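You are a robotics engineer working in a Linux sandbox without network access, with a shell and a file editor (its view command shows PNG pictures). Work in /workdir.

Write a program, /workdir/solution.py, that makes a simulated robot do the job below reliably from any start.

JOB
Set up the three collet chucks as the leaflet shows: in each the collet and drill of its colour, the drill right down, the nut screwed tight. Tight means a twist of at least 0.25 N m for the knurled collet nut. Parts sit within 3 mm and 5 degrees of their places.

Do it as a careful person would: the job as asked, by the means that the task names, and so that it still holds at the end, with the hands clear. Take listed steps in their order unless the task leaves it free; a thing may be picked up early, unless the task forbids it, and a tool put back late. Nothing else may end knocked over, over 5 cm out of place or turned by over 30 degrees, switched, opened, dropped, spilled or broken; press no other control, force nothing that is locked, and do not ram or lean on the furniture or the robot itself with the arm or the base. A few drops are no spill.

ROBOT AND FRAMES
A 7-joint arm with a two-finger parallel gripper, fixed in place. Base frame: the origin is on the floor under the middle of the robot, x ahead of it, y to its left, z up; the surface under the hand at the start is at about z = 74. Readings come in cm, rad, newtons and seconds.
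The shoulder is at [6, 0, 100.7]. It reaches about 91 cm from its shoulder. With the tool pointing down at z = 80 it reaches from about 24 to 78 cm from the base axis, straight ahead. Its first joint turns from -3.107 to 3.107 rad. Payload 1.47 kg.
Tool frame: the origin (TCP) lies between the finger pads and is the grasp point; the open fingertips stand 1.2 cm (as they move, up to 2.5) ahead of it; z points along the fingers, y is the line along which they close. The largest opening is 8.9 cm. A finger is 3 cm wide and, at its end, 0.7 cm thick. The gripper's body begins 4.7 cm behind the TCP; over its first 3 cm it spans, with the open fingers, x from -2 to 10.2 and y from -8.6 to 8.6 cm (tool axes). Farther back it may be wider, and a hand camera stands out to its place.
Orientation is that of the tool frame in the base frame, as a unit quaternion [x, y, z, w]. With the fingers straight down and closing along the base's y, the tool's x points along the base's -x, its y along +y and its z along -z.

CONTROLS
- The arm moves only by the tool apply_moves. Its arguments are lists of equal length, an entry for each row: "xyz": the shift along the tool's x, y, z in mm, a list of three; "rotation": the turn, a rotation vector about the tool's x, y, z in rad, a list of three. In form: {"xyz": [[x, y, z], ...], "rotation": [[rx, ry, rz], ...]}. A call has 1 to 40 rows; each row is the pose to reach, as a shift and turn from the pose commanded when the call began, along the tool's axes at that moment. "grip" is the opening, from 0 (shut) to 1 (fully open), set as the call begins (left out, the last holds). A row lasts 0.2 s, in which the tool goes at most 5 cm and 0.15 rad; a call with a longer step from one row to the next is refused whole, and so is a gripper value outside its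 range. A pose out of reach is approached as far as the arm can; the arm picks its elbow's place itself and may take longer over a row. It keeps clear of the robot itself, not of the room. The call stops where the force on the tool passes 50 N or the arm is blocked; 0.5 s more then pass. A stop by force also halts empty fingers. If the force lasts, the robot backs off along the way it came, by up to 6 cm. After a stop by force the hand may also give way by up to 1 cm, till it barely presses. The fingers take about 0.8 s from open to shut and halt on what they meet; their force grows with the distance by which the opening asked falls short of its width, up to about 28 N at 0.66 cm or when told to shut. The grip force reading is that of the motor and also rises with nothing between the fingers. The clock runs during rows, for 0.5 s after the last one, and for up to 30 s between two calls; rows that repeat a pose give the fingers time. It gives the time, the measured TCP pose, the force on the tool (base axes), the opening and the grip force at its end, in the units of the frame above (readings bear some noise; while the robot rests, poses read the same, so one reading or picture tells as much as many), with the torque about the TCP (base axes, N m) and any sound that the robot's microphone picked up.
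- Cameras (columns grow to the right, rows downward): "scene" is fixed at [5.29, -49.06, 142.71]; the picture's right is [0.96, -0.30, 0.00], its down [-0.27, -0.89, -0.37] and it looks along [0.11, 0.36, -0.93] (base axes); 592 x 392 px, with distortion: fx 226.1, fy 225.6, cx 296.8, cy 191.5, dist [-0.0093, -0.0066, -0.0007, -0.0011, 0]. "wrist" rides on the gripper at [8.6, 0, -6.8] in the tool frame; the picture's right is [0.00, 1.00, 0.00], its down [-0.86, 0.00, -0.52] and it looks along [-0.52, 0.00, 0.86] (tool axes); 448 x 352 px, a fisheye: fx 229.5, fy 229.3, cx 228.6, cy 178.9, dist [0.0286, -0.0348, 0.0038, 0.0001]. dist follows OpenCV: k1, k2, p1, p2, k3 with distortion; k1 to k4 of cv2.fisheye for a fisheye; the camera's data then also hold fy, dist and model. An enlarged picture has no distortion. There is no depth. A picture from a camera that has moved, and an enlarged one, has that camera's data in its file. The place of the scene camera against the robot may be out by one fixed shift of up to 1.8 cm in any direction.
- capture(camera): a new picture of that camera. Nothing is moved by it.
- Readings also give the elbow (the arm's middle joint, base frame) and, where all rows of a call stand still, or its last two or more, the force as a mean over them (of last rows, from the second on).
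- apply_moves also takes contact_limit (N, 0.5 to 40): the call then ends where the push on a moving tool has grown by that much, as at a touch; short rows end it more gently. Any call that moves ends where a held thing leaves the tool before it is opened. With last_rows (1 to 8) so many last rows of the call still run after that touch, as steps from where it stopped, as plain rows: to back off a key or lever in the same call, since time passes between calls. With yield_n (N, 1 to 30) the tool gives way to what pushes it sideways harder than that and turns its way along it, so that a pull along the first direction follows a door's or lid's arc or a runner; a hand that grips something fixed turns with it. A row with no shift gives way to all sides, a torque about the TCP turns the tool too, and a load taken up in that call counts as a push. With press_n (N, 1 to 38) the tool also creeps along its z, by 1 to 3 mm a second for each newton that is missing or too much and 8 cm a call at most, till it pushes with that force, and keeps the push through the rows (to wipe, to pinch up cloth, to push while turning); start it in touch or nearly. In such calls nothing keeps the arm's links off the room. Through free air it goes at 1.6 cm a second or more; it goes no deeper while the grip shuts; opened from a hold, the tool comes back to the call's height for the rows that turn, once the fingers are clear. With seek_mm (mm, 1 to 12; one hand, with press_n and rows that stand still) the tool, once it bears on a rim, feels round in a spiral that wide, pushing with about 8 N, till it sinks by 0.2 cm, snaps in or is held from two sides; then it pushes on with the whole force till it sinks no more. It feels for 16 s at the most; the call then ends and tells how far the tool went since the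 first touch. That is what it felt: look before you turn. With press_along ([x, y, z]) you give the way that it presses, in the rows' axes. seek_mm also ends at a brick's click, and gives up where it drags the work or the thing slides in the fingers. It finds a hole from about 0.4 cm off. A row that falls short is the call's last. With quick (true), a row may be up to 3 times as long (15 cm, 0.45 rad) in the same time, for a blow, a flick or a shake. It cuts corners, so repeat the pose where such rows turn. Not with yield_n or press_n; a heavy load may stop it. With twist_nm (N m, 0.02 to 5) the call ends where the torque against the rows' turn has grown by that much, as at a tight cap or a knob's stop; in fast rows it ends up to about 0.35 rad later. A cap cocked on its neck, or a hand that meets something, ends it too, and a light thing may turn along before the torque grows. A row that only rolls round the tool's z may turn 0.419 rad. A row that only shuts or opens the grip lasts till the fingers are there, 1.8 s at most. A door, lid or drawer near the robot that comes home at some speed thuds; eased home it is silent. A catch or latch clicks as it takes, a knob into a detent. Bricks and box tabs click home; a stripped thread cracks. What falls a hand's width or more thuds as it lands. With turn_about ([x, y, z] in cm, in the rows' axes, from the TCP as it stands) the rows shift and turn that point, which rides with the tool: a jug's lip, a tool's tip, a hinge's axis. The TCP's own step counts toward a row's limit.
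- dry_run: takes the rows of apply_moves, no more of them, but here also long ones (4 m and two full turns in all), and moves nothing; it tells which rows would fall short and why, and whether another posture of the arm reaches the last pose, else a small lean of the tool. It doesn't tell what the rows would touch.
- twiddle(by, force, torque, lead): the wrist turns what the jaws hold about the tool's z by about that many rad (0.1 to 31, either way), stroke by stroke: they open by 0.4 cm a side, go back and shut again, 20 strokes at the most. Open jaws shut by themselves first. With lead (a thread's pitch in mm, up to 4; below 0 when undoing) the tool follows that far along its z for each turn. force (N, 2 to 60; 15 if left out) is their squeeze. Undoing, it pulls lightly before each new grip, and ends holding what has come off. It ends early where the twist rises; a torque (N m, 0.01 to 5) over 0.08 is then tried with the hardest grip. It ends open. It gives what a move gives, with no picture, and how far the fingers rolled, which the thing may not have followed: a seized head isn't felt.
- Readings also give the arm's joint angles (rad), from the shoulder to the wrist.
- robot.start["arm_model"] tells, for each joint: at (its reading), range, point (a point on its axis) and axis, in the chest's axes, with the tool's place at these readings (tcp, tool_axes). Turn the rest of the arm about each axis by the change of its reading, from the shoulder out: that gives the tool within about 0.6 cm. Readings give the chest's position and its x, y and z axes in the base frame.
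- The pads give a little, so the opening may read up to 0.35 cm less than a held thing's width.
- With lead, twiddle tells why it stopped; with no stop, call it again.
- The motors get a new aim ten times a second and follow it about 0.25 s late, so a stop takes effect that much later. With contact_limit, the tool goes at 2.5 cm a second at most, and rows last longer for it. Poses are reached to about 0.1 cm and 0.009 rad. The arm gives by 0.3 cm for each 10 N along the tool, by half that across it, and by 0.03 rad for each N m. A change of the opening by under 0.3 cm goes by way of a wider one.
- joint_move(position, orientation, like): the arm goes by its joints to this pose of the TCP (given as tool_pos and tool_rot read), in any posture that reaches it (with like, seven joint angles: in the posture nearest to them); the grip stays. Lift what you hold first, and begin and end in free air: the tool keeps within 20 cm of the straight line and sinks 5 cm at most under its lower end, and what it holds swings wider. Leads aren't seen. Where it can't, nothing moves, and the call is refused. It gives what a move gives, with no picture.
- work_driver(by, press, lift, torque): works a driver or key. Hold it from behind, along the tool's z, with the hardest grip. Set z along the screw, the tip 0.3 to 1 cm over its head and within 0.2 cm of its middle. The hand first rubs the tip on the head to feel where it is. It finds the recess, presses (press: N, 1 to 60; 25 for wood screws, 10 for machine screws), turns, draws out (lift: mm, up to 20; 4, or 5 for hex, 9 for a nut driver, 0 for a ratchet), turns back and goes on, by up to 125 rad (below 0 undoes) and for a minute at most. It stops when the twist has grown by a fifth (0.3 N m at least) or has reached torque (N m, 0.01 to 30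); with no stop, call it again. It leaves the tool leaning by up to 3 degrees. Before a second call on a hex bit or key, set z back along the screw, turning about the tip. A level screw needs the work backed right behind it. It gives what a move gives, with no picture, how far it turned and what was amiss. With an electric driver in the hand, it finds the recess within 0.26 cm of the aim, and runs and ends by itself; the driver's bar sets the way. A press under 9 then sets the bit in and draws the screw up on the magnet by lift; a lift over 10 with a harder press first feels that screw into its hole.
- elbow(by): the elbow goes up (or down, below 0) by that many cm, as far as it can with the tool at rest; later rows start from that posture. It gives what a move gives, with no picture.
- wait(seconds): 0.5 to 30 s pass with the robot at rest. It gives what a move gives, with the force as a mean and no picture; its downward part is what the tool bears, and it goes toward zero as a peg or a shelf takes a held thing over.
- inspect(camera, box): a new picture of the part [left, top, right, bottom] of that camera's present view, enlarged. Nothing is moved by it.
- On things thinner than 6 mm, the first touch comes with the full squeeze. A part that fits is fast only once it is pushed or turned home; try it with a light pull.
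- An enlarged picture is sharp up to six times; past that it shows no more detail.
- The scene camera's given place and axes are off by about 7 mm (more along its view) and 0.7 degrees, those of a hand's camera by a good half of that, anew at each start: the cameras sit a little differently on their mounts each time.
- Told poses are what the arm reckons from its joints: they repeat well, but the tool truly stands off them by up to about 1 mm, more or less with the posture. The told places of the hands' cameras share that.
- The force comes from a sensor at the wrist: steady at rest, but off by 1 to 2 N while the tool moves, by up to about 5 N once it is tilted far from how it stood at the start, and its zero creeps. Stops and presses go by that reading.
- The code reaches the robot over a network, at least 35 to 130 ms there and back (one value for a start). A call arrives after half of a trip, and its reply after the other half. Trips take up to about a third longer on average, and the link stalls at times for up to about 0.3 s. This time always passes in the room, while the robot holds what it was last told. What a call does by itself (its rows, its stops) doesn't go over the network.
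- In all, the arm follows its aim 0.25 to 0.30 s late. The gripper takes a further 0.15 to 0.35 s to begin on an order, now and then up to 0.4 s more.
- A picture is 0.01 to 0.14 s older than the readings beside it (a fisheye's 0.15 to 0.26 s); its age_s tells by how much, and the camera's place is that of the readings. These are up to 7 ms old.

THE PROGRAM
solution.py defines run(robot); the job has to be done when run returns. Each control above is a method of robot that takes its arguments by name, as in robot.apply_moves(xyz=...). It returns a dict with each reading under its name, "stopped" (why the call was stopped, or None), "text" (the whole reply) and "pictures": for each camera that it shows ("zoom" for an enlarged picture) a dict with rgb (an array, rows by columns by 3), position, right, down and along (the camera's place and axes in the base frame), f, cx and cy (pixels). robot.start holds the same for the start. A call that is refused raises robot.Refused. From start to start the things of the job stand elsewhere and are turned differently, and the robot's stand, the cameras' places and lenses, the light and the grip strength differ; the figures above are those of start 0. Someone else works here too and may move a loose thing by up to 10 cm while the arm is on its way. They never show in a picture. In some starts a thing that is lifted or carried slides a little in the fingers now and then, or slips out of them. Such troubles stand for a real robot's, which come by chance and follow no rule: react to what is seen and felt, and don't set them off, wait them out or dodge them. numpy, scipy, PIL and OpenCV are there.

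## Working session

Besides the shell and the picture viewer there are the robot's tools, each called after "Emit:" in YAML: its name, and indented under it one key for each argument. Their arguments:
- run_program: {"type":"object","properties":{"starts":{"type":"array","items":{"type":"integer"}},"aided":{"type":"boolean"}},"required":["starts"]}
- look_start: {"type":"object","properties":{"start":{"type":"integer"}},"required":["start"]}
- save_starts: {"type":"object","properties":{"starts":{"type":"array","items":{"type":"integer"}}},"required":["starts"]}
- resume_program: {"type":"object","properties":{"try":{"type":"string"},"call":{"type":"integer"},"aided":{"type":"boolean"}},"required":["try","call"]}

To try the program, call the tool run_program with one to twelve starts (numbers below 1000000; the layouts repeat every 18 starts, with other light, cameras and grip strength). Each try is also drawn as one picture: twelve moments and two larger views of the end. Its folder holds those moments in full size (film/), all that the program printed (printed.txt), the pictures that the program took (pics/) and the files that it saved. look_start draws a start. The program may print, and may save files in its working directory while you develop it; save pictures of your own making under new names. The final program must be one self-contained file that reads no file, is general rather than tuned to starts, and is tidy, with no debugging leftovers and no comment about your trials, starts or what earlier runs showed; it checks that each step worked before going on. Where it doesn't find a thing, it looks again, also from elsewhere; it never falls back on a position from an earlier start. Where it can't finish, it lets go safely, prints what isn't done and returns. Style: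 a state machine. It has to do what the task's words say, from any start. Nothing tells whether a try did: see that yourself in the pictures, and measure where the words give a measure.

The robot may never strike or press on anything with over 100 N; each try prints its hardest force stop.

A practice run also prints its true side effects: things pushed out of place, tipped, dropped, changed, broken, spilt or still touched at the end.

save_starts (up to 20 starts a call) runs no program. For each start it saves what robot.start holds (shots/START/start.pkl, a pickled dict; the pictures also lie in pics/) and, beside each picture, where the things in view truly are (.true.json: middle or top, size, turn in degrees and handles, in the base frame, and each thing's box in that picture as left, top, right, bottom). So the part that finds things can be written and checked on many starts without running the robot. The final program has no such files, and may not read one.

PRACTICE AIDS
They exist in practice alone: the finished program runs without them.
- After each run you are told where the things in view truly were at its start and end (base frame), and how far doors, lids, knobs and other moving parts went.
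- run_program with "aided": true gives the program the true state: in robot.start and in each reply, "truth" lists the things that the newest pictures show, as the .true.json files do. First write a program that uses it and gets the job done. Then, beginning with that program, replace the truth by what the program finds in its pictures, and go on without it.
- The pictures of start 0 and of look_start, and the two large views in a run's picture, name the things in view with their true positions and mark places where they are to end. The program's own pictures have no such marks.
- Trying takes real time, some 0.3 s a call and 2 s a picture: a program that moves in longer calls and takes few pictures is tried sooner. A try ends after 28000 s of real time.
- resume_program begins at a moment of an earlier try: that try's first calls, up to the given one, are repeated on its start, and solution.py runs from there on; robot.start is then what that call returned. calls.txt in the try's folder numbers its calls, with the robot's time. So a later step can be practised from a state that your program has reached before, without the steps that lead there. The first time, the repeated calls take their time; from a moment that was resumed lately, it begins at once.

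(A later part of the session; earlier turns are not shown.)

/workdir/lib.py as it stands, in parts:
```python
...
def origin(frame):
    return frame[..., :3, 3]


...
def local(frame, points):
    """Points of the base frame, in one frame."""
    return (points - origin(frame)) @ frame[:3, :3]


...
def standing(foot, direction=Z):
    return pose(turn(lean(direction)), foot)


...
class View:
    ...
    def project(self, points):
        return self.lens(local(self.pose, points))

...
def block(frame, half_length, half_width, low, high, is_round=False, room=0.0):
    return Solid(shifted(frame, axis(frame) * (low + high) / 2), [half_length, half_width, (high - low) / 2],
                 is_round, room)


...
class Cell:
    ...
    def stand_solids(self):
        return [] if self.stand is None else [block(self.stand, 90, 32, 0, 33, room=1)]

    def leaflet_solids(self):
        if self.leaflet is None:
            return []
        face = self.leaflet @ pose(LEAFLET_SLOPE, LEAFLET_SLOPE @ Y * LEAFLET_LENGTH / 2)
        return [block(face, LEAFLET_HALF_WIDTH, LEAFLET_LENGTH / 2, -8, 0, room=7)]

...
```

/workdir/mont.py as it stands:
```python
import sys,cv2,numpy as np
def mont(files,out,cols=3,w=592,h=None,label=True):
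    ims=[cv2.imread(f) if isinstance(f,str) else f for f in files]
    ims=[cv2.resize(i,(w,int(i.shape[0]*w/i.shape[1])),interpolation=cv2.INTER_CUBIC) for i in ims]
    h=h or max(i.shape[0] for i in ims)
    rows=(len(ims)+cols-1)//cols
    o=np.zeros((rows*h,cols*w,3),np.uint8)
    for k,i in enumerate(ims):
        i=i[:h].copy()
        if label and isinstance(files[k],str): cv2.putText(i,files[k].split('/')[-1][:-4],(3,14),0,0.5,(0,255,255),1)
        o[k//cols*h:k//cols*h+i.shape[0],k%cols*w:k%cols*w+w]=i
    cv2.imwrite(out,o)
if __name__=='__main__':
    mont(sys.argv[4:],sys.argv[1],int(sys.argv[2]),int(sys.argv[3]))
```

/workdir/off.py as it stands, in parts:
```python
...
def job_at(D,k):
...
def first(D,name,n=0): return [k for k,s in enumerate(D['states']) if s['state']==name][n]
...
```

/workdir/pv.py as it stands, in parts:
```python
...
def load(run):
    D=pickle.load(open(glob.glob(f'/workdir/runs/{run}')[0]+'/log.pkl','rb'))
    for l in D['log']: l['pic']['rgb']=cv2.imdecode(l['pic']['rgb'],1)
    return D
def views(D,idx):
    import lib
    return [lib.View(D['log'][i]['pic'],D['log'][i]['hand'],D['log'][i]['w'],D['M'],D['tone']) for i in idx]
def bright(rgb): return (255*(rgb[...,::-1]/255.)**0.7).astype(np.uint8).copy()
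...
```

```bash
cd /workdir && cat src/60_job.py; cat dev.py build.py sh.sh
```

```text
# ---------------------------------------------------------------- the job

class State(Enum):
    FIND_PLATE, MAP, CALIBRATE, SURVEY, CHOOSE, GRASP, CARRY, PLACE, CHECK, TIGHTEN, FINISH, DONE = range(12)


class Job:
    """The state machine. Each state is the method of the same name, and returns the next state."""

    AIMED_TWIST, LEAST_TWIST = 0.35, 0.27
    ATTEMPTS = 14

    def __init__(self, robot):
        self.arm = Arm(robot)
        self.eyes = Eyes(robot, self.arm)
        self.cell = self.planner = self.plan = None
        self.map_views = []

    def run(self, state=State.FIND_PLATE):
        while state is not State.DONE:
            dbg(state.name, self.plan.part if self.plan and state.value > 4 else "")  #D
            state = getattr(self, state.name.lower())()

    def travel(self, goal, opening=FULL_OPENING):
        """Takes the empty hand to the goal by a free way. False if there is none or it didn't arrive."""
        arm = self.arm
        if self.planner.effort(arm.aim, goal) < 1e-6:
            return abs(arm.opening - opening) < 3 or arm.grip(opening)
        way = self.planner.route(arm.joints, arm.aim, goal, opening)
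        return way is not None and arm.move(*way[0], opening=opening) and norm(origin(arm.hand) - origin(goal)) < 4

    def look_at(self, points, earlier=(), without=None, **options):
        """Brings the camera to where it sees the points. False if it can't be."""
        return any(self.travel(hand) for hand in self.planner.viewpoints(points, earlier, without, **options)[:12])

    def go_home(self):
        """Goes up in front of the plate and brings the elbow back over the arm."""
        home = self.planner.home(np.clip(to_coords(self.arm.aim)[5], -2.6, 2.6))
        if self.travel(home) and np.abs(self.arm.chain.upright(home) - self.arm.joints).max() > 0.3:
            self.arm.unwind(home)

    def find_plate(self):
        arm, eyes = self.arm, self.eyes
        under = arm.chain.shoulder * [1, 1, 0] + BENCH_HEIGHT * Z
        for swing in (0.5, -1.0, 1.5, None):
            plate, fit = find_fixture(PLATE_MARKS, [eyes.overview(), eyes.wide()], under, 900)
            if fit > 0.5:
                self.cell = Cell(plate, arm.chain.shoulder)
                self.planner = Planner(arm, eyes, self.cell)
                arm.unwind(self.planner.home(-np.copysign(2.6, arm.joints[6]), height=360))
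                return State.MAP
            if swing:
                arm.move(swung(arm.aim, swing, origin(arm.aim)))
        raise GiveUp("the plate with the chucks isn't to be seen")

    def map(self):
        arm, eyes, cell = self.arm, self.eyes, self.cell
        side = np.sign(to_coords(arm.aim)[5])
        self.map_views = [eyes.wide()]
        eyes.tone = self.map_views[0].tone
        for along, yaw in ((-140, 2.6), (140, 2.0), (60, 1.2), (-60, 0.4), (0, -1.2)):
            arm.move(self.planner.home(side * yaw, along))
            self.map_views.append(eyes.wide())
            if len(self.map_views) > 2:
                plate, fit = find_fixture(PLATE_MARKS, self.map_views, origin(cell.plate), 100)
                cell.set_plate(plate)
                if fit > 0.5 and cell.map_furniture(self.map_views):
                    return State.CALIBRATE
        raise GiveUp("the bench, the leaflet and the drill stand can't all be made out")

    def calibrate(self):
        """Sights the chucks from many sides, which gives both their places and how the camera sits."""
        eyes, cell = self.eyes, self.cell
        side, sightings, reach = np.sign(to_coords(self.arm.aim)[5]), [], 15
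        for yaw, tilt, slant, distance in ((2.7, 0, 0.4, 220), (1.6, 0.5, 0.15, 200), (1.57, 0, 0.5, 170),
                                           (1.0, -0.4, 0.1, 200), (0, 0, 0.3, 280), (0, 0.5, 0.3, 170),
                                           (-1.0, -0.4, 0.1, 200), (-1.57, 0, 0.5, 170), (-1.6, 0.5, 0.15, 200),
                                           (-2.7, 0, 0.3, 300)):
            rims = rims_of(cell.plate)
            axes = hand_axes(bearing(rims[1]) + side * yaw, tilt)
            sight = np.array([-np.sin(slant), 0, np.cos(slant)])
            hands = pose(axes, rims[1] - (origin(eyes.on_hand) + times(distance + np.arange(0, 121, 30), sight)) @ axes.T)
            hands = hands[np.isfinite(self.planner.strain(hands)) & (self.planner.room(hands, FULL_OPENING) > 14)
                          & (hands[:, 2, 3] > cell.level + 165)]
            if len(hands) and self.travel(hands[0]):
                view = eyes.close_up(rims, 30 + reach)
                sightings += [(view, *sight) for sight in sight_rims(view, cell.plate, reach)]
                if len(sightings) >= 6:
                    eyes.mount, cell.plate, miss = calibrate(sightings, cell.plate)
                    reach = 9
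        if len(sightings) < 10 or miss > 1.0:
            raise GiveUp("the chucks can't be located well enough")
        dbg("cal", len(sightings), "%.2f" % miss, origin(cell.plate).round(1), origin(eyes.mount).round(1))  #D
        for view in self.map_views:
            view.remount(eyes.mount)
        cell.bench = None
        if not (cell.map_furniture(self.map_views) and cell.read_labels(self.map_views)):
            raise GiveUp("the chucks' labels can't be read")
        return State.SURVEY

    def confirm(self, part, spread=1.5):
        """Looks whether the part is where it is thought to be; if not, it counts as missing."""
        views = []
        for _ in range(2):
            if self.look_at(self.cell.showing(part), views, part):
                views.append(self.eyes.close_up(self.cell.showing(part), part.shape.radius + 15))
                frame, quality = self.cell.follow_part(part, views[-1:], spread)
                dbg("  confirm", str(part), (origin(frame) - origin(part.frame)).round(1), "q %.2f" % quality)  #D
                if quality > Cell.GOOD_FIT:
                    part.frame = frame
                    return True
        part.frame = None
        return False

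    def examine(self, spot, extent):
        """Looks closely, from two sides, for missing parts round the spot."""
        views = []
        dbg("  examine", spot.round())  #D
        for _ in range(2):
            if self.look_at(spot + extent, views):
                views.append(self.eyes.close_up(spot + extent, 70 if len(extent) == 1 else 50))
        if views:
            self.cell.identify(views, spot)

    def survey(self):
        """Finds the missing parts: in the stand, then on ever more of the bench, then on the plate."""
        cell, views, tried = self.cell, [], []
        row = np.array([[-55.0], [0], [55]])
        if self.plan is None:
            self.examine(origin(cell.stand) + 70 * Z, row * axis(cell.stand, 0))
        for part in cell.loose():
            if part.frame is not None and self.plan is not None:
                self.confirm(part)
        for places in ([(200, -50), (0, -80), (-280, -30), (-200, 80)], [(-420, -200), (0, 90), (0, -260), (380, -120)]):
            if not cell.missing():
                break
            for along, back in places:
                if self.look_at(cell.spot(along, back, 0)[None], views[-1:], ideal=0.4):
                    views.append(self.eyes.wide())
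            for _ in range(10):
                spots = [spot for spot in cell.unexplained(views) if all(norm(spot - old) > 30 for old in tried)]
                if not spots or not cell.missing():
                    break
                tried.append(spots[0])
                self.examine(spots[0], np.zeros((1, 3)))
        for frame, height in ((cell.stand, 50), (cell.plate, 80)):
            if cell.missing():
                self.examine(origin(frame) + height * Z, row * axis(frame, 0))
        return State.CHOOSE

    def choose(self):
        """Picks the next step in the leaflet's order and plans it."""
        cell = self.cell
        if any("nut" in chuck.parts and not chuck.tight for chuck in cell.chucks):
            return State.TIGHTEN
        steps = [(kind, chuck) for kind in ("collet", "drill", "nut") for chuck in cell.chucks if kind not in chuck.parts]
        if not steps:
            return State.FINISH
        kind, chuck = steps[0]
        chuck.attempts += 1
        if chuck.attempts > self.ATTEMPTS:
            raise GiveUp(f"the {kind} won't go into the {chuck.colour} chuck")
        parts = [part for part in cell.loose() if part.kind == kind and part.colour in (None, chuck.colour)
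                 and part.frame is not None]
        if not parts:
            chuck.attempts += 4
            return State.SURVEY
        parts.sort(key=lambda part: norm(part.middle() - chuck.rim) - 300 * part.frame[2, 2])
        if np.abs(self.arm.joints[2]) > 0.7:
            self.go_home()
        for part in parts:
            self.plan = (self.planner.transfer(part, [standing(chuck.seat(kind))], chuck)
                         or self.planner.transfer(part, self.planner.parking(part)))
            if self.plan:
                return State.GRASP
        raise GiveUp(f"the hand can't get at the {parts[0]}")

    def holding(self):
        return abs(self.arm.opening - 2 * self.plan.part.shape.radius + 0.8) < 3.0

    def withdraw(self, rise):
        """Lets go and rises clear."""
        self.arm.grip(max(self.plan.opening, self.arm.opening))
        self.arm.move(shifted(self.arm.aim, rise * Z))

    def lost(self):
        """The part has left the hand, or isn't where the fingers sought it."""
        dbg("  LOST", round(self.arm.opening, 1))  #D
        self.plan.part.frame = None
        self.withdraw(max(20.0, self.cell.level + 170 - self.arm.aim[2, 3]))
        return State.SURVEY

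    def grasp(self):
        arm, plan, part = self.arm, self.plan, self.plan.part
        if not self.travel(shifted(plan.pick, Planner.APPROACH * Z), plan.opening):
            self.go_home()
            return State.CHOOSE
        view = self.eyes.close_up(self.cell.showing(part), part.shape.radius + 20)
        frame, quality = self.cell.follow_part(part, [view])
        dbg("  pregrasp", (origin(frame) - origin(part.frame)).round(1), "q %.2f" % quality)  #D
        if quality < Cell.GOOD_FIT - 0.1:
            return self.lost()
        pick = shifted(plan.pick, (part.shape.placing(frame) - part.shape.placing(part.frame))[:3] * [1, 1, 0])
        if not arm.feel(shifted(pick, 35 * Z), pick):
            if arm.hand[2, 3] > pick[2, 3] + 3:
                return self.lost()
            arm.move(shifted(arm.aim, 1.2 * Z))
        arm.grip(0)
        dbg("  gripped", round(arm.opening, 1), arm.force, (origin(arm.hand) - origin(pick)).round(1))  #D
        if not self.holding():
            return self.lost()
        part.frame = None
        return State.CARRY

    def carry(self):
        if not (self.arm.move(*self.plan.route) and self.holding()):
            return self.lost()
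        return State.PLACE

    def aim_part(self):
        """Sees how the part sits in the fingers and moves the plan's end to suit."""
        plan, shape = self.plan, self.plan.part.shape
        expected = np.linalg.inv(plan.grip)
        view = self.eyes.close_up(carry(self.arm.hand @ expected, times([0, shape.height], Z)), shape.radius + 14)
        view.ride()
        frame = sight_in_hand(shape, view, expected)
        dbg("  inhand", (origin(frame) - origin(expected)).round(1), (axis(frame) - axis(expected)).round(3), "q %.2f" % shape.quality([view], frame))  #D
        seat = plan.place @ expected
        plan.grip = np.linalg.inv(pose(turn(np.cross(axis(expected), axis(frame))) @ expected[:3, :3], origin(frame)))
        plan.place = seat @ plan.grip

    def place(self):
        arm, plan = self.arm, self.plan
        self.aim_part()
        if not self.holding():
            return self.lost()
        arm.feel(shifted(plan.hover(), -5 * Z), shifted(plan.place, -3 * Z))
        short = arm.hand[2, 3] - plan.place[2, 3]
        dbg("  down", (origin(arm.hand) - origin(plan.place)).round(1), arm.force, round(arm.opening, 1))  #D
        if plan.chuck and short > 2 and self.holding():
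            arm.follow([arm.aim] * 2, press_n=10, seek_mm=5, press_along=(-arm.aim[2, :3]).tolist())
            dbg("  sought", (origin(arm.hand) - origin(plan.place)).round(1), arm.force, round(arm.opening, 1))  #D
        self.withdraw(max(plan.hover()[2, 3] - arm.aim[2, 3], 0) + 35)
        return State.CHECK

    def check(self):
        plan, part = self.plan, self.plan.part
        part.frame = plan.target
        if not self.confirm(part):
            return State.SURVEY
        self.cell.take_stock()
        return State.CHOOSE

    def twist(self, chuck):
        """The torque in N m that the hand feels about the chuck's axis."""
        return self.arm.torque[2] + np.cross(origin(self.arm.hand) - chuck.rim, self.arm.force)[2] / 1000

    def tighten(self):
        """Runs the nut down in long strokes, then turns it in short steps till the wrist reads enough twist."""
        arm = self.arm
        chuck = next(chuck for chuck in self.cell.chucks if "nut" in chuck.parts and not chuck.tight)
        poses, clear = self.planner.stroke(chuck), chuck.mouth() - chuck.rim
        high, turned, twists = NUT_END - NUT_START, 0.0, []
        if poses is None or not (self.travel(shifted(poses[0], clear), NUT_OPENING) and arm.feel(shifted(poses[0], high * Z))):
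            raise GiveUp(f"the hand can't get at the nut of the {chuck.colour} chuck")
        while turned < 32 and len(twists) < 15 and max(twists, default=0) < self.AIMED_TWIST:
            angles = turned + 0.1 * np.arange(len(poses))
            rows = shifted(poses, times(np.maximum(high - angles * THREAD_PITCH / (2 * np.pi), 0), Z))
            zero, step = self.twist(chuck), 0
            arm.grip(0)
            if not twists:
                snug = not arm.follow(rows[1:], twist_nm=0.2) or self.twist(chuck) - zero > 0.12
                step = np.argmax((rows[:, :3, :3] * arm.hand[:3, :3]).sum((1, 2)))
                twists += [0.0] if snug else []
            while 0 < len(twists) < 15 and max(twists) < self.AIMED_TWIST and step + 1 < len(rows):
                step += 1
                arm.follow([rows[step]])
                twists.append(self.twist(chuck) - zero)
            if len(twists) > 4 and max(twists) < 0.12:
                twists = []
            turned = angles[step]
            dbg("  turned %.1f" % turned, arm.force, "%.2f" % zero, np.round(twists, 2), round(arm.opening, 1))  #D
            arm.grip(NUT_OPENING)
            if max(twists, default=0) < self.AIMED_TWIST:
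                arm.follow(shifted(poses[step::-1], (rows[step, 2, 3] - poses[0, 2, 3]) * Z))
        arm.move(shifted(arm.aim, clear))
        chuck.tight = max(twists, default=0) > self.LEAST_TWIST
        if not chuck.tight:
            raise GiveUp(f"the nut of the {chuck.colour} chuck doesn't come tight")
        return State.CHOOSE

    def finish(self):
        self.go_home()
        return State.DONE


def run(robot):
    Job(robot).run()
import pickle,time,traceback
def run(robot):
    np.set_printoptions(suppress=True,precision=3,linewidth=200)
    log=[];f=open('dbg.txt','w');truth={};t0=time.time();J=[]
    def out(*a):
        t=DBG[1].get('t',0) if len(DBG)>1 else 0
        print('%6.1f p%d'%(t,len(log)-1),*a,file=f,flush=True)
        if a[0] in State.__members__ and J and J[0].cell:
            j=J[0];c=j.cell
            states.append(dict(state=a[0],npic=len(log),t=t,aim=j.arm.aim,joints=j.arm.joints,plate=c.plate,stand=c.stand,leaflet=c.leaflet,bench=c.bench and (c.bench.frame,c.bench.half),parts=[(p.frame,p.chuck and c.chucks.index(p.chuck)) for p in c.parts],plan=j.plan and dict(part=c.parts.index(j.plan.part),grip=j.plan.grip,pick=j.plan.pick,place=j.plan.place,opening=j.plan.opening)))
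    states=[];DBG[0]=out
    orig=View.__init__
    def init(self,picture,hand,opening,mount=np.eye(4),tone=None):
        orig(self,picture,hand,opening,mount,tone);log.append(dict(pic=picture,hand=hand,w=opening))
    View.__init__=init
    try:
        J.append(Job(robot));J[0].run()
    except Exception as e:
        out(traceback.format_exc());print('EXC',repr(e)[:200])
    out('real %.0f cpu %.0f'%(time.time()-t0,time.process_time()))
    for l in log: l['pic']=dict(l['pic'],rgb=cv2.imencode('.png',l['pic']['rgb'])[1])
    pickle.dump(dict(log=log,states=states,M=J[0].eyes.mount,tone=J[0].eyes.tone,start={k:v for k,v in robot.start.items() if k!='pictures'}),open('log.pkl','wb'))
import glob,sys,re
def build(final=False,extra=None,out='solution.py'):
    t=''.join(open(f).read() for f in sorted(glob.glob('/workdir/src/*.py')))
    if final: t=''.join(l for l in t.splitlines(True) if not l.rstrip().endswith('#D'))
    for e in extra or []: t+='\n\n'+open(e).read()
    open('/workdir/'+out,'w').write(t)
if __name__=='__main__':
    if sys.argv[1]=='final': build(True)
    elif sys.argv[1]=='lib': build(False,None,'lib.py')
    else: build(False,sys.argv[1:]); build(False,None,'lib.py')
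#!/bin/bash
# sh.sh RUN from to : compact debug
sed -e 's/stopped in row [0-9]*: the force on the tool changed.*/touch/' -e 's/; the commanded pose.*//' -e 's/  */ /g' -e 's/\[ /[/g' runs/$1/dbg.txt | grep -v -E '! touch|CARRY|PLACE|CHECK|CHOOSE' | awk -v a=$2 -v b=$3 '$1>=a && $1<=b' | cut -c1-${4:-150}
```

```bash
cd /workdir && cat h1.py res.py off.py; ls runs | tail -15; cat runs/023_start9/dbg.txt | cut -c1-200 | head -60
```

```text
def hook(j,robot):
    o=j.arm.reckon;n=[0]
    def rk(asked,d):
        a=j.arm;o(asked,d);n[0]+=1
        dbg('e',(origin(a.hand)-origin(asked)).round(1),(1000*turn_vector(a.hand[:3,:3]@asked[:3,:3].T)).round(),'c',(origin(a.aim)-origin(asked)).round(1),a.force,round(a.opening))
        if n[0]>22: raise GiveUp()
    j.arm.reckon=rk
# res.py RUN TIME STATE [hook.py] : builds a solution.py that resumes the logged job at that state; prints the call number
import sys,pickle,base64,build
run,t,name=sys.argv[1],float(sys.argv[2]),sys.argv[3]
D=pickle.load(open(f'runs/{run}/log.pkl','rb'))
s=min((s for s in D['states'] if s['state']==name),key=lambda s:abs(s['t']-t))
blob=base64.b64encode(pickle.dumps(dict(s=s,M=D['M'],tone=D['tone'],start={k:D['start'][k] for k in('arm_model','chest axes','chest position')})))
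src=open('dev.py').read().replace('J.append(Job(robot));J[0].run()','''import base64
        R=pickle.loads(base64.b64decode(%r));s=R['s'];robot.start.update(R['start'])
        j=Job(robot);J.append(j);j.eyes.mount=R['M'];j.eyes.tone=R['tone']
        c=j.cell=Cell(s['plate'],j.arm.chain.shoulder);c.stand=s['stand'];c.leaflet=s['leaflet'];c.bench=Solid(*s['bench'],room=-1.2)
        c.chucks=[Chuck(n,r) for n,r in zip(COLOURS,rims_of(c.plate))]
        for p,(fr,i) in zip(c.parts,s['parts']):
            p.frame=fr
            if i is not None: p.chuck=c.chucks[i];p.chuck.parts[p.kind]=p
        on=[k for k in c.chucks if 'nut' in k.parts]
        for k in on[:-1] if s['state']=='TIGHTEN' else on: k.tight=True
        j.planner=Planner(j.arm,j.eyes,c)
        if s['plan']: q=s['plan'];j.plan=Transfer(c.parts[q['part']],None,None,q['grip'],q['pick'],q['place'],q['opening'])
        hook(j,robot)
        j.run(State[s['state']])'''%blob)
src+='\n'+(open(sys.argv[4]).read() if len(sys.argv)>4 else 'def hook(j,robot): pass\n')
open('/tmp/res_dev.py','w').write(src);build.build(False,['/tmp/res_dev.py']);build.build(False,None,'lib.py')
print(s['t'],[l.strip() for l in open(f'runs/{run}/calls.txt') if l[0].isdigit() and -0.06<float(l.split()[1])-s['t']<0.7])
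# offline rebuild of a Job at a logged state
from lib import *
import lib,time
from pv import load,views,bright,sq
from mont import mont
np.set_printoptions(suppress=True,precision=2,linewidth=200)
def job_at(D,k):
    s=D['states'][k]
    class R:
        start=D['start']
        def wait(self,**k): return D['start']
        def capture(self,camera): return dict(pictures={'wrist':D['log'][0]['pic']})
    j=Job(R());j.eyes.mount=D['M'];j.eyes.tone=D['tone'];j.arm.aim=j.arm.hand=s['aim'];j.arm.joints=s['joints']
    c=j.cell=Cell(s['plate'],j.arm.chain.shoulder);c.stand=s['stand'];c.leaflet=s['leaflet'];c.bench=Solid(*s['bench'],room=-1.2)
    c.chucks=[Chuck(n,r) for n,r in zip(COLOURS,rims_of(c.plate))]
    for p,(f,i) in zip(c.parts,s['parts']):
        p.frame=f
        if i is not None: p.chuck=c.chucks[i];p.chuck.parts[p.kind]=p
    j.planner=Planner(j.arm,j.eyes,c)
    return j
def first(D,name,n=0): return [k for k,s in enumerate(D['states']) if s['state']==name][n]
def draw(im,view,shape,frame,col=(0,255,0)):
    a=np.linspace(0,2*np.pi,60)
    for r,h in shape.rings[:,:2]:
        p=view.project(carry(frame,r*heading(a)+h*Z))
        cv2.polylines(im,[np.round(p*16).astype(np.int32)],False,col,1,cv2.LINE_AA,4)
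    return im
016_start2
017_start0
017_start2
017_start7
018_start7
019_start0
019_start1
019_start16
019_start4
019_start8
019_start9
020_start4
021_start9
022_start9
023_start9
 538.9 p0 TIGHTEN nut
 538.9 p0   stroke 16 0 4.5 [ 600.94 -181.44  859.56   -0.23   -0.23   -0.49] [-0.23  0.24 -2.1 ] gap 3.8
 543.5 p0 e [-0.9 -0.9  0.2] [-1. -1. -7.] c [-0.6 -0.4  0.2] [ 0.  -0.4 -1.1] 54
 547.8 p0 e [-0.   0.5 -0.9] [-1.  2. -1.] c [-0.   0.2 -0.3] [ 0.  -0.5 -1. ] 54
 549.8 p0 e [-0.5 -0.3 -0.2] [-2.  2.  1.] c [-0.1 -0.1 -0. ] [-2.7 -1.3 -0.7] 45
 553.6 p0 e [-1.8 -0.9 -0.2] [-4.  4.  3.] c [-0.2 -0.1 -0. ] [-5.4 -2.3 -0.6] 45
 553.6 p0   turned 1.6 [-5.4 -2.3 -0.6] 0.03 [] 45.2
 555.3 p0 e [-1.5 -0.7 -0.1] [-5.  2.  6.] c [-0.4 -0.2 -0. ] [-0.7 -0.3 -0.9] 53
 559.4 p0 e [ 1.3  0.5 -0.1] [4. 0. 4.] c [ 0.3  0.1 -0. ] [ 0.1 -0.7 -0.8] 53
 561.4 p0 e [-0.2 -1.1  0.2] [ 2.  0. -6.] c [-0.  -0.1  0. ] [-1.6 -2.8 -0.8] 45
 565.2 p0 e [-2.2 -1.6  0.7] [-4.  1. -4.] c [-0.1 -0.1  0. ] [-7.  -2.3  1.4] 45
 565.2 p0   turned 3.2 [-7.  -2.3  1.4] 0.02 [] 45.2
 566.9 p0 e [-2.1 -1.5  1. ] [-4.  1. -4.] c [-0.4 -0.3  0.2] [-0.5 -0.1 -0.5] 53
 570.9 p0 e [1.7 1.5 0.1] [ 5. -0.  6.] c [0.3 0.2 0. ] [ 0.5 -0.5 -1.4] 53
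 572.7 p0 e [-0.6 -0.9  0.2] [-2. -3. -4.] c [-0.1 -0.1  0. ] [-2.5 -2.7  1. ] 45
 576.6 p0 e [-2.  -1.3  1. ] [-2.  0. -2.] c [-0.1 -0.   0. ] [-9.2 -0.8  2.8] 45
 576.6 p0   turned 4.8 [-9.2 -0.8  2.8] 0.01 [] 45.2
 578.2 p0 e [-2.  -1.3  1. ] [-1. -0. -2.] c [-0.3 -0.2  0.2] [-0.4 -0.2 -0.9] 53
 582.3 p0 e [1.7 1.4 0.2] [-2.  0.  3.] c [0.2 0.2 0. ] [-0.1 -0.7  1.6] 53
 584.3 p0 e [-0.5 -1.   0.2] [-2. -2. -6.] c [-0.  -0.1  0. ] [-1.7 -2.6  1.6] 45
 588.1 p0 e [-2.3 -1.5  0.7] [-2.  2.  2.] c [-0.1 -0.   0. ] [-8.4 -0.2  3.4] 45
 588.1 p0   turned 6.4 [-8.4 -0.2  3.4] 0.03 [] 45.2
 589.8 p0 e [-2.3 -1.4  0.8] [-2.  2.  2.] c [-0.4 -0.2  0.1] [-0.5 -0.2 -0.2] 53
 593.9 p0 e [2.3 1.8 0.3] [-2. -4.  6.] c [0.3 0.2 0. ] [-0.2 -0.6  2.1] 53
 595.6 p0 e [-0.5 -1.   0.7] [-0. -0.  0.] c [-0.  -0.1  0. ] [-3.3 -3.1  2.7] 45
 599.5 p0 e [-2.2 -1.5  1. ] [-2.  2.  2.] c [-0.1 -0.   0. ] [-9.1 -2.4  3.2] 45
 599.5 p0   turned 8.0 [-9.1 -2.4  3.2] 0.03 [] 45.2
 601.2 p0 e [-2.1 -1.3  1.3] [-2.  2. -0.] c [-0.4 -0.2  0.2] [-0.5 -0.2 -0.2] 53
 605.2 p0 e [2.4 1.1 0.6] [-2. -9.  2.] c [0.3 0.1 0.1] [-0.1 -0.6  2.5] 53
 607.0 p0 e [-0.3 -1.5  1. ] [ 4. -1. -2.] c [-0.  -0.1  0. ] [-5.1 -1.5  3.8] 45
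 607.0 p0 Traceback (most recent call last):
  File "solution.py", line 1677, in run
    j.run(State[s['state']])
    ~~~~~^^^^^^^^^^^^^^^^^^^
  File "solution.py", line 1369, in run
    state = getattr(self, state.name.lower())()
  File "solution.py", line 1617, in tighten
    arm.grip(0)
    ~~~~~~~~^^^
  File "solution.py", line 479, in grip
    return self.follow([self.aim], opening)
           ~~~~~~~~~~~^^^^^^^^^^^^^^^^^^^^^
  File "solution.py", line 453, in follow
    self.reckon(batch[-1], bool(self.stopped) or "press_n" in options or "yield_n" in options)
    ~~~~~~~~~~~^^^^^^^^^^^^^^^^^^^^^^^^^^^^^^^^^^^^^^^^^^^^^^^^^^^^^^^^^^^^^^^^^^^^^^^^^^^^^^^
  File "solution.py", line 1689, in rk
    if n[0]>22: raise GiveUp()
                ^^^^^^^^^^^^^^
<run_path>.GiveUp

 607.0 p0 real 44 cpu 2
```

```bash
cd /workdir && cat pv.py; python3 - <<'E'
import json,glob
for s in (4,16):
    f=glob.glob(f'shots/{s}/pics/*scene.true.json')+glob.glob(f'shots/{s}/*scene*.true.json')
    d=json.load(open(f[0]))
    for t in (d if isinstance(d,list) else d.get('things',d)):
        print(s,json.dumps(t)[:230])
E
./sh.sh 019_start4 0 2000 120 | grep -v turned | tail -60
```

```text
# pv.py RUN cols w idx... : montage of logged pictures
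import pickle,sys,cv2,numpy as np,glob
from mont import mont
def load(run):
    D=pickle.load(open(glob.glob(f'/workdir/runs/{run}')[0]+'/log.pkl','rb'))
    for l in D['log']: l['pic']['rgb']=cv2.imdecode(l['pic']['rgb'],1)
    return D
def views(D,idx):
    import lib
    return [lib.View(D['log'][i]['pic'],D['log'][i]['hand'],D['log'][i]['w'],D['M'],D['tone']) for i in idx]
def bright(rgb): return (255*(rgb[...,::-1]/255.)**0.7).astype(np.uint8).copy()
def sq(im):
    n=max(im.shape[:2]);return np.pad(im,((0,n-im.shape[0]),(0,n-im.shape[1]),(0,0)))
if __name__=='__main__':
    D=load(sys.argv[1]);ims=[]
    idx=[k for a in sys.argv[4:] for k in (range(int(a.split('-')[0]),int(a.split('-')[-1])+1))]
    for i in idx:
        im=sq(bright(D['log'][i]['pic']['rgb']));cv2.putText(im,str(i),(3,22),0,0.8,(0,255,255),2);ims.append(im)
    mont(ims,'pics/m.png',int(sys.argv[2]),int(sys.argv[3]))
4 {"name": "red-banded collet", "centre": [29.8, -38.8, 76.0], "size": [2.6, 2.6, 4.1], "yaw": -71.0, "tilt": 0, "foot_top_z": [74.0, 78.1], "box": [326, 225, 336, 237]}
4 {"name": "red-banded drill", "centre": [-2.4, -79.2, 79.3], "size": [0.8, 0.8, 9.4], "yaw": -149.0, "tilt": 0, "foot_top_z": [74.6, 84.0], "box": [168, 384, 186, 397]}
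4 {"name": "yellow-banded collet", "centre": [48.2, -28.1, 76.0], "size": [2.6, 2.6, 4.1], "yaw": -139.0, "tilt": 0, "foot_top_z": [74.0, 78.1], "box": [383, 199, 394, 210]}
4 {"name": "yellow-banded drill", "centre": [7.0, -73.6, 79.9], "size": [1.0, 1.0, 10.6], "yaw": -149.0, "tilt": 0, "foot_top_z": [74.6, 85.2], "box": [218, 359, 233, 370]}
4 {"name": "blue-banded collet", "centre": [35.8, -34.7, 76.0], "size": [2.6, 2.6, 4.1], "yaw": 125.0, "tilt": 0, "foot_top_z": [74.0, 78.1], "box": [345, 214, 356, 226]}
4 {"name": "blue-banded drill", "centre": [2.3, -76.4, 80.4], "size": [1.2, 1.2, 11.6], "yaw": -149.0, "tilt": 0, "foot_top_z": [74.6, 86.2], "box": [190, 370, 211, 387]}
4 {"name": "knurled collet nut", "centre": [45.4, -35.7, 75.4], "size": [4.6, 4.6, 2.9], "yaw": -87.0, "tilt": 0, "foot_top_z": [74.0, 76.9], "box": [372, 219, 389, 235]}
4 {"name": "knurled collet nut", "centre": [53.7, -42.4, 75.4], "size": [4.6, 4.6, 2.9], "yaw": -99.0, "tilt": 0, "foot_top_z": [74.0, 76.9], "box": [401, 242, 420, 259]}
4 {"name": "knurled collet nut", "centre": [59.1, -26.7, 75.4], "size": [4.6, 4.6, 2.9], "yaw": -155.0, "tilt": 0, "foot_top_z": [74.0, 76.9], "box": [412, 197, 429, 212]}
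16 {"name": "red-banded collet", "centre": [43.7, 1.5, 76.0], "size": [2.6, 2.6, 4.1], "yaw": -138.0, "tilt": 0, "foot_top_z": [74.0, 78.1], "box": [216, 222, 229, 240]}
16 {"name": "red-banded drill", "centre": [56.3, -49.8, 79.3], "size": [0.8, 0.8, 9.4], "yaw": -93.0, "tilt": 0, "foot_top_z": [74.6, 84.0], "box": [448, 336, 468, 360]}
16 {"name": "yellow-banded collet", "centre": [39.2, 8.6, 76.0], "size": [2.6, 2.6, 4.1], "yaw": -4.0, "tilt": 0, "foot_top_z": [74.0, 78.1], "box": [185, 216, 198, 233]}
16 {"name": "yellow-banded drill", "centre": [56.9, -38.8, 79.9], "size": [1.0, 1.0, 10.6], "yaw": -93.0, "tilt": 0, "foot_top_z": [74.6, 85.2], "box": [393, 282, 409, 312]}
16 {"name": "blue-banded collet", "centre": [53.0, 0.7, 76.0], "size": [2.6, 2.6, 4.1], "yaw": -164.0, "tilt": 0, "foot_top_z": [74.0, 78.1], "box": [249, 206, 261, 223]}
16 {"name": "blue-banded drill", "centre": [56.6, -44.3, 80.4], "size": [1.2, 1.2, 11.6], "yaw": -93.0, "tilt": 0, "foot_top_z": [74.6, 86.2], "box": [418, 302, 441, 335]}
16 {"name": "knurled collet nut", "centre": [61.3, 5.4, 75.4], "size": [4.6, 4.6, 2.9], "yaw": -72.0, "tilt": 0, "foot_top_z": [74.0, 76.9], "box": [261, 186, 278, 204]}
16 {"name": "knurled collet nut", "centre": [74.8, 12.7, 75.4], "size": [4.6, 4.6, 2.9], "yaw": 15.0, "tilt": 0, "foot_top_z": [74.0, 76.9], "box": [281, 159, 295, 174]}
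16 {"name": "knurled collet nut", "centre": [67.8, 23.3, 75.4], "size": [4.6, 4.6, 2.9], "yaw": 117.0, "tilt": 0, "foot_top_z": [74.0, 76.9], "box": [244, 154, 259, 168]}
1121.2 p198 pregrasp [-0.4 -0.9 -0.2] q 0.89
1126.5 p198 gripped 46.0 [0.7 0.5 1.7] [-0.3 -0.1 -0.3]
1131.5 p199 inhand [-1.7 0. 0.6] [0.001 0.006 0.002] q 0.87
1133.7 p199 down [-0. -0.5 -0. ] [0.1 -0.9 -0.3] 45.6
1139.1 p200 confirm nut [1.8 -1.5 -0.1] q 0.63
1139.1 p200 plan False 14 1 4.2 grip [16. 0. 21.] pick [-0.52 -0.04 -0.1 ] place [-0.52 -0.91 -2.56] 3
1139.1 p200 GRASP nut
1144.0 p201 pregrasp [5. 0.5 -0.1] q 0.82
1149.4 p201 gripped 45.1 [0.2 -0.1 0.9] [0.1 0.1 -0.1]
1156.2 p202 inhand [-4.5 -0. 3.1] [0.013 0.003 -0.022] q 0.84
1162.0 p202 down [0.7 -0.4 3.1] [1.3 -0.4 2.1] 45.1
1170.4 p202 ! stopped in row 2: it sank and bears again, or is held from two sides
1170.4 p202 sought [1.5 -0.9 -0. ] [1.7 -0.6 1.9] 45.1
1176.0 p203 confirm nut [-0.3 -0.1 -0.1] q 0.80
1176.0 p203 TIGHTEN nut
1176.0 p203 stroke 16 0 4.5 [297.17 -552.56 861.17 -0.33 -0. -0.49] [0.01 0.33 -2.1 ] gap 3.8
1343.3 p203 SURVEY 
1359.0 p207 examine [508. -934. 744.]
1359.0 p207 examine [476. -917. 762.]
1359.0 p207 examine [444. -900. 780.]
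1359.0 p207 examine [413. -882. 798.]
1359.0 p207 examine [722. -477. 744.]
1367.0 p209 examine [381. -865. 816.]
1371.4 p210 examine [349. -847. 834.]
1373.8 p211 examine [693. -492. 771.]
1385.3 p213 fit nut [657.7 -540.1 751.4] [-0.53 -0.85 -0.01] q 0.25
1385.3 p213 examine [317. -830. 852.]
1390.6 p214 examine [286. -812. 870.]
1408.0 p219 examine [690. -580. 744.]
1422.5 p221 fit nut [720. -573.8 734.1] [-0.51 -0.8 0.32] q 0.32
1422.5 p221 examine [675. -550. 759.]
1431.8 p223 fit nut [748.4 -580. 764. ] [-0.54 -0.84 0. ] q 0.16
1431.8 p223 fit nut [706.9 -555.7 778.7] [-0.54 -0.83 0.14] q 0.15
1431.8 p223 fit nut [682. -535.9 821.9] [-0.07 0.96 0.29] q 0.39
1431.8 p223 examine [661. -520. 774.]
1444.2 p225 fit nut [682.8 -613. 764. ] [0.56 0.83 -0. ] q 0.18
1444.2 p225 fit nut [706. -541.1 788.5] [-0.36 -0.92 -0.12] q 0.35
1444.2 p225 examine [631. -508. 786.]
1451.8 p227 examine [530. -252. 909.]
1461.0 p229 examine [568. -330. 870.]
1467.4 p231 examine [553. -300. 885.]
1471.0 p233 examine [638. -472. 798.]
1481.7 p235 fit nut [669.1 -530.3 761.7] [-0.53 -0.8 0.28] q 0.48
1481.7 p235 examine [26. -756. 791.]
1496.5 p237 examine [297. -566. 821.]
1504.2 p239 SURVEY 
1517.4 p243 examine [740. -475. 744.]
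1529.2 p245 examine [670. -498. 753.]
1532.3 p247 fit nut [713.5 -571.8 780.9] [0.26 0.68 -0.68] q 0.35
1532.3 p247 fit nut [666. -528.4 800.3] [-0.54 -0.84 0.11] q 0.35
1532.3 p247 examine [710. -490. 771.]
1544.0 p249 fit nut [626.4 -523.5 741. ] [-0. -0. 1.] q 0.12
1544.0 p249 examine [611. -511. 789.]
1567.6 p254 examine [690. -583. 744.]
1582.8 p256 fit nut [742.2 -610.1 758. ] [-0.58 0.33 -0.74] q 0.26
1582.8 p256 fit nut [708.6 -549.4 777.2] [-0.51 -0.8 0.32] q 0.38
1582.8 p256 examine [678. -548. 762.]
1587.1 p257 fit nut [720. -596.3 747.3] [0.66 0.75 -0.08] q 0.70
1587.1 p257 Traceback (most recent call last):
1587.1 p257 real 1244 cpu 114
```

```bash
cd /workdir && python3 pv.py 019_start4 3 500 204-207 221 256
```

```text
(no output)
```

View /workdir/pics/m.png

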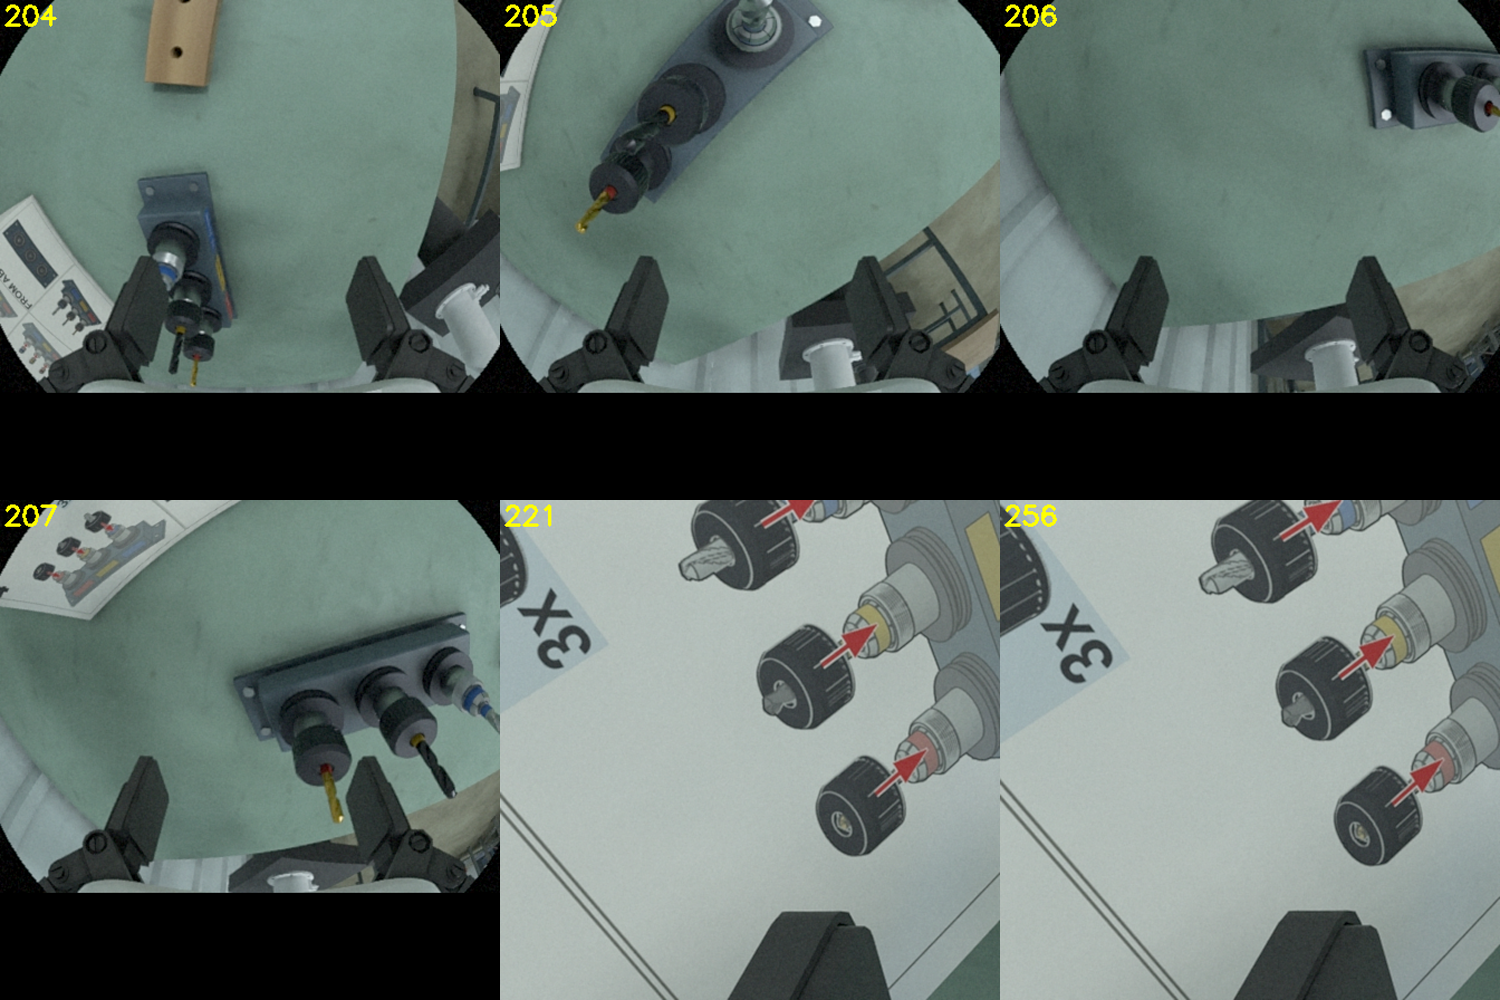

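```bash
cd /workdir && python3 build.py dev.py && cat > t14.py <<'E'
from off import *
D=load('019_start4');j=job_at(D,first(D,'SURVEY',-1));c=j.cell
print(local(c.plate,origin(c.bench.frame)),c.bench.half,local(c.plate,origin(c.leaflet)))
ims=[]
def box(im,v,s,col):
    P=s.corners
    for a in range(8):
        for b in range(a):
            if bin(a^b).count('1')==1:
                p=v.project(np.linspace(P[a],P[b],30))*2
                cv2.polylines(im,[np.round(p*16).astype(np.int32)],False,col,1,cv2.LINE_AA,4)
for i,v in zip([215,216,217,218],views(D,[215,216,217,218])):
    im=cv2.resize(bright(v.rgb),None,fx=2,fy=2)
    box(im,v,c.leaflet_solids()[0],(0,255,0));box(im,v,block(c.leaflet@standing([0,78,0]),211,78,0,2),(0,0,255));box(im,v,c.bench,(255,0,0));box(im,v,c.stand_solids()[0],(0,255,255))
    ims.append(im)
mont(ims,'pics/m.png',2,750)
E
python3 t14.py
```

```text
[ 12.  60. -20.] [594. 430.  20.] [-60.38 213.92   0.  ]/workdir/t14.py:11: RuntimeWarning: invalid value encountered in cast
  cv2.polylines(im,[np.round(p*16).astype(np.int32)],False,col,1,cv2.LINE_AA,4)
```

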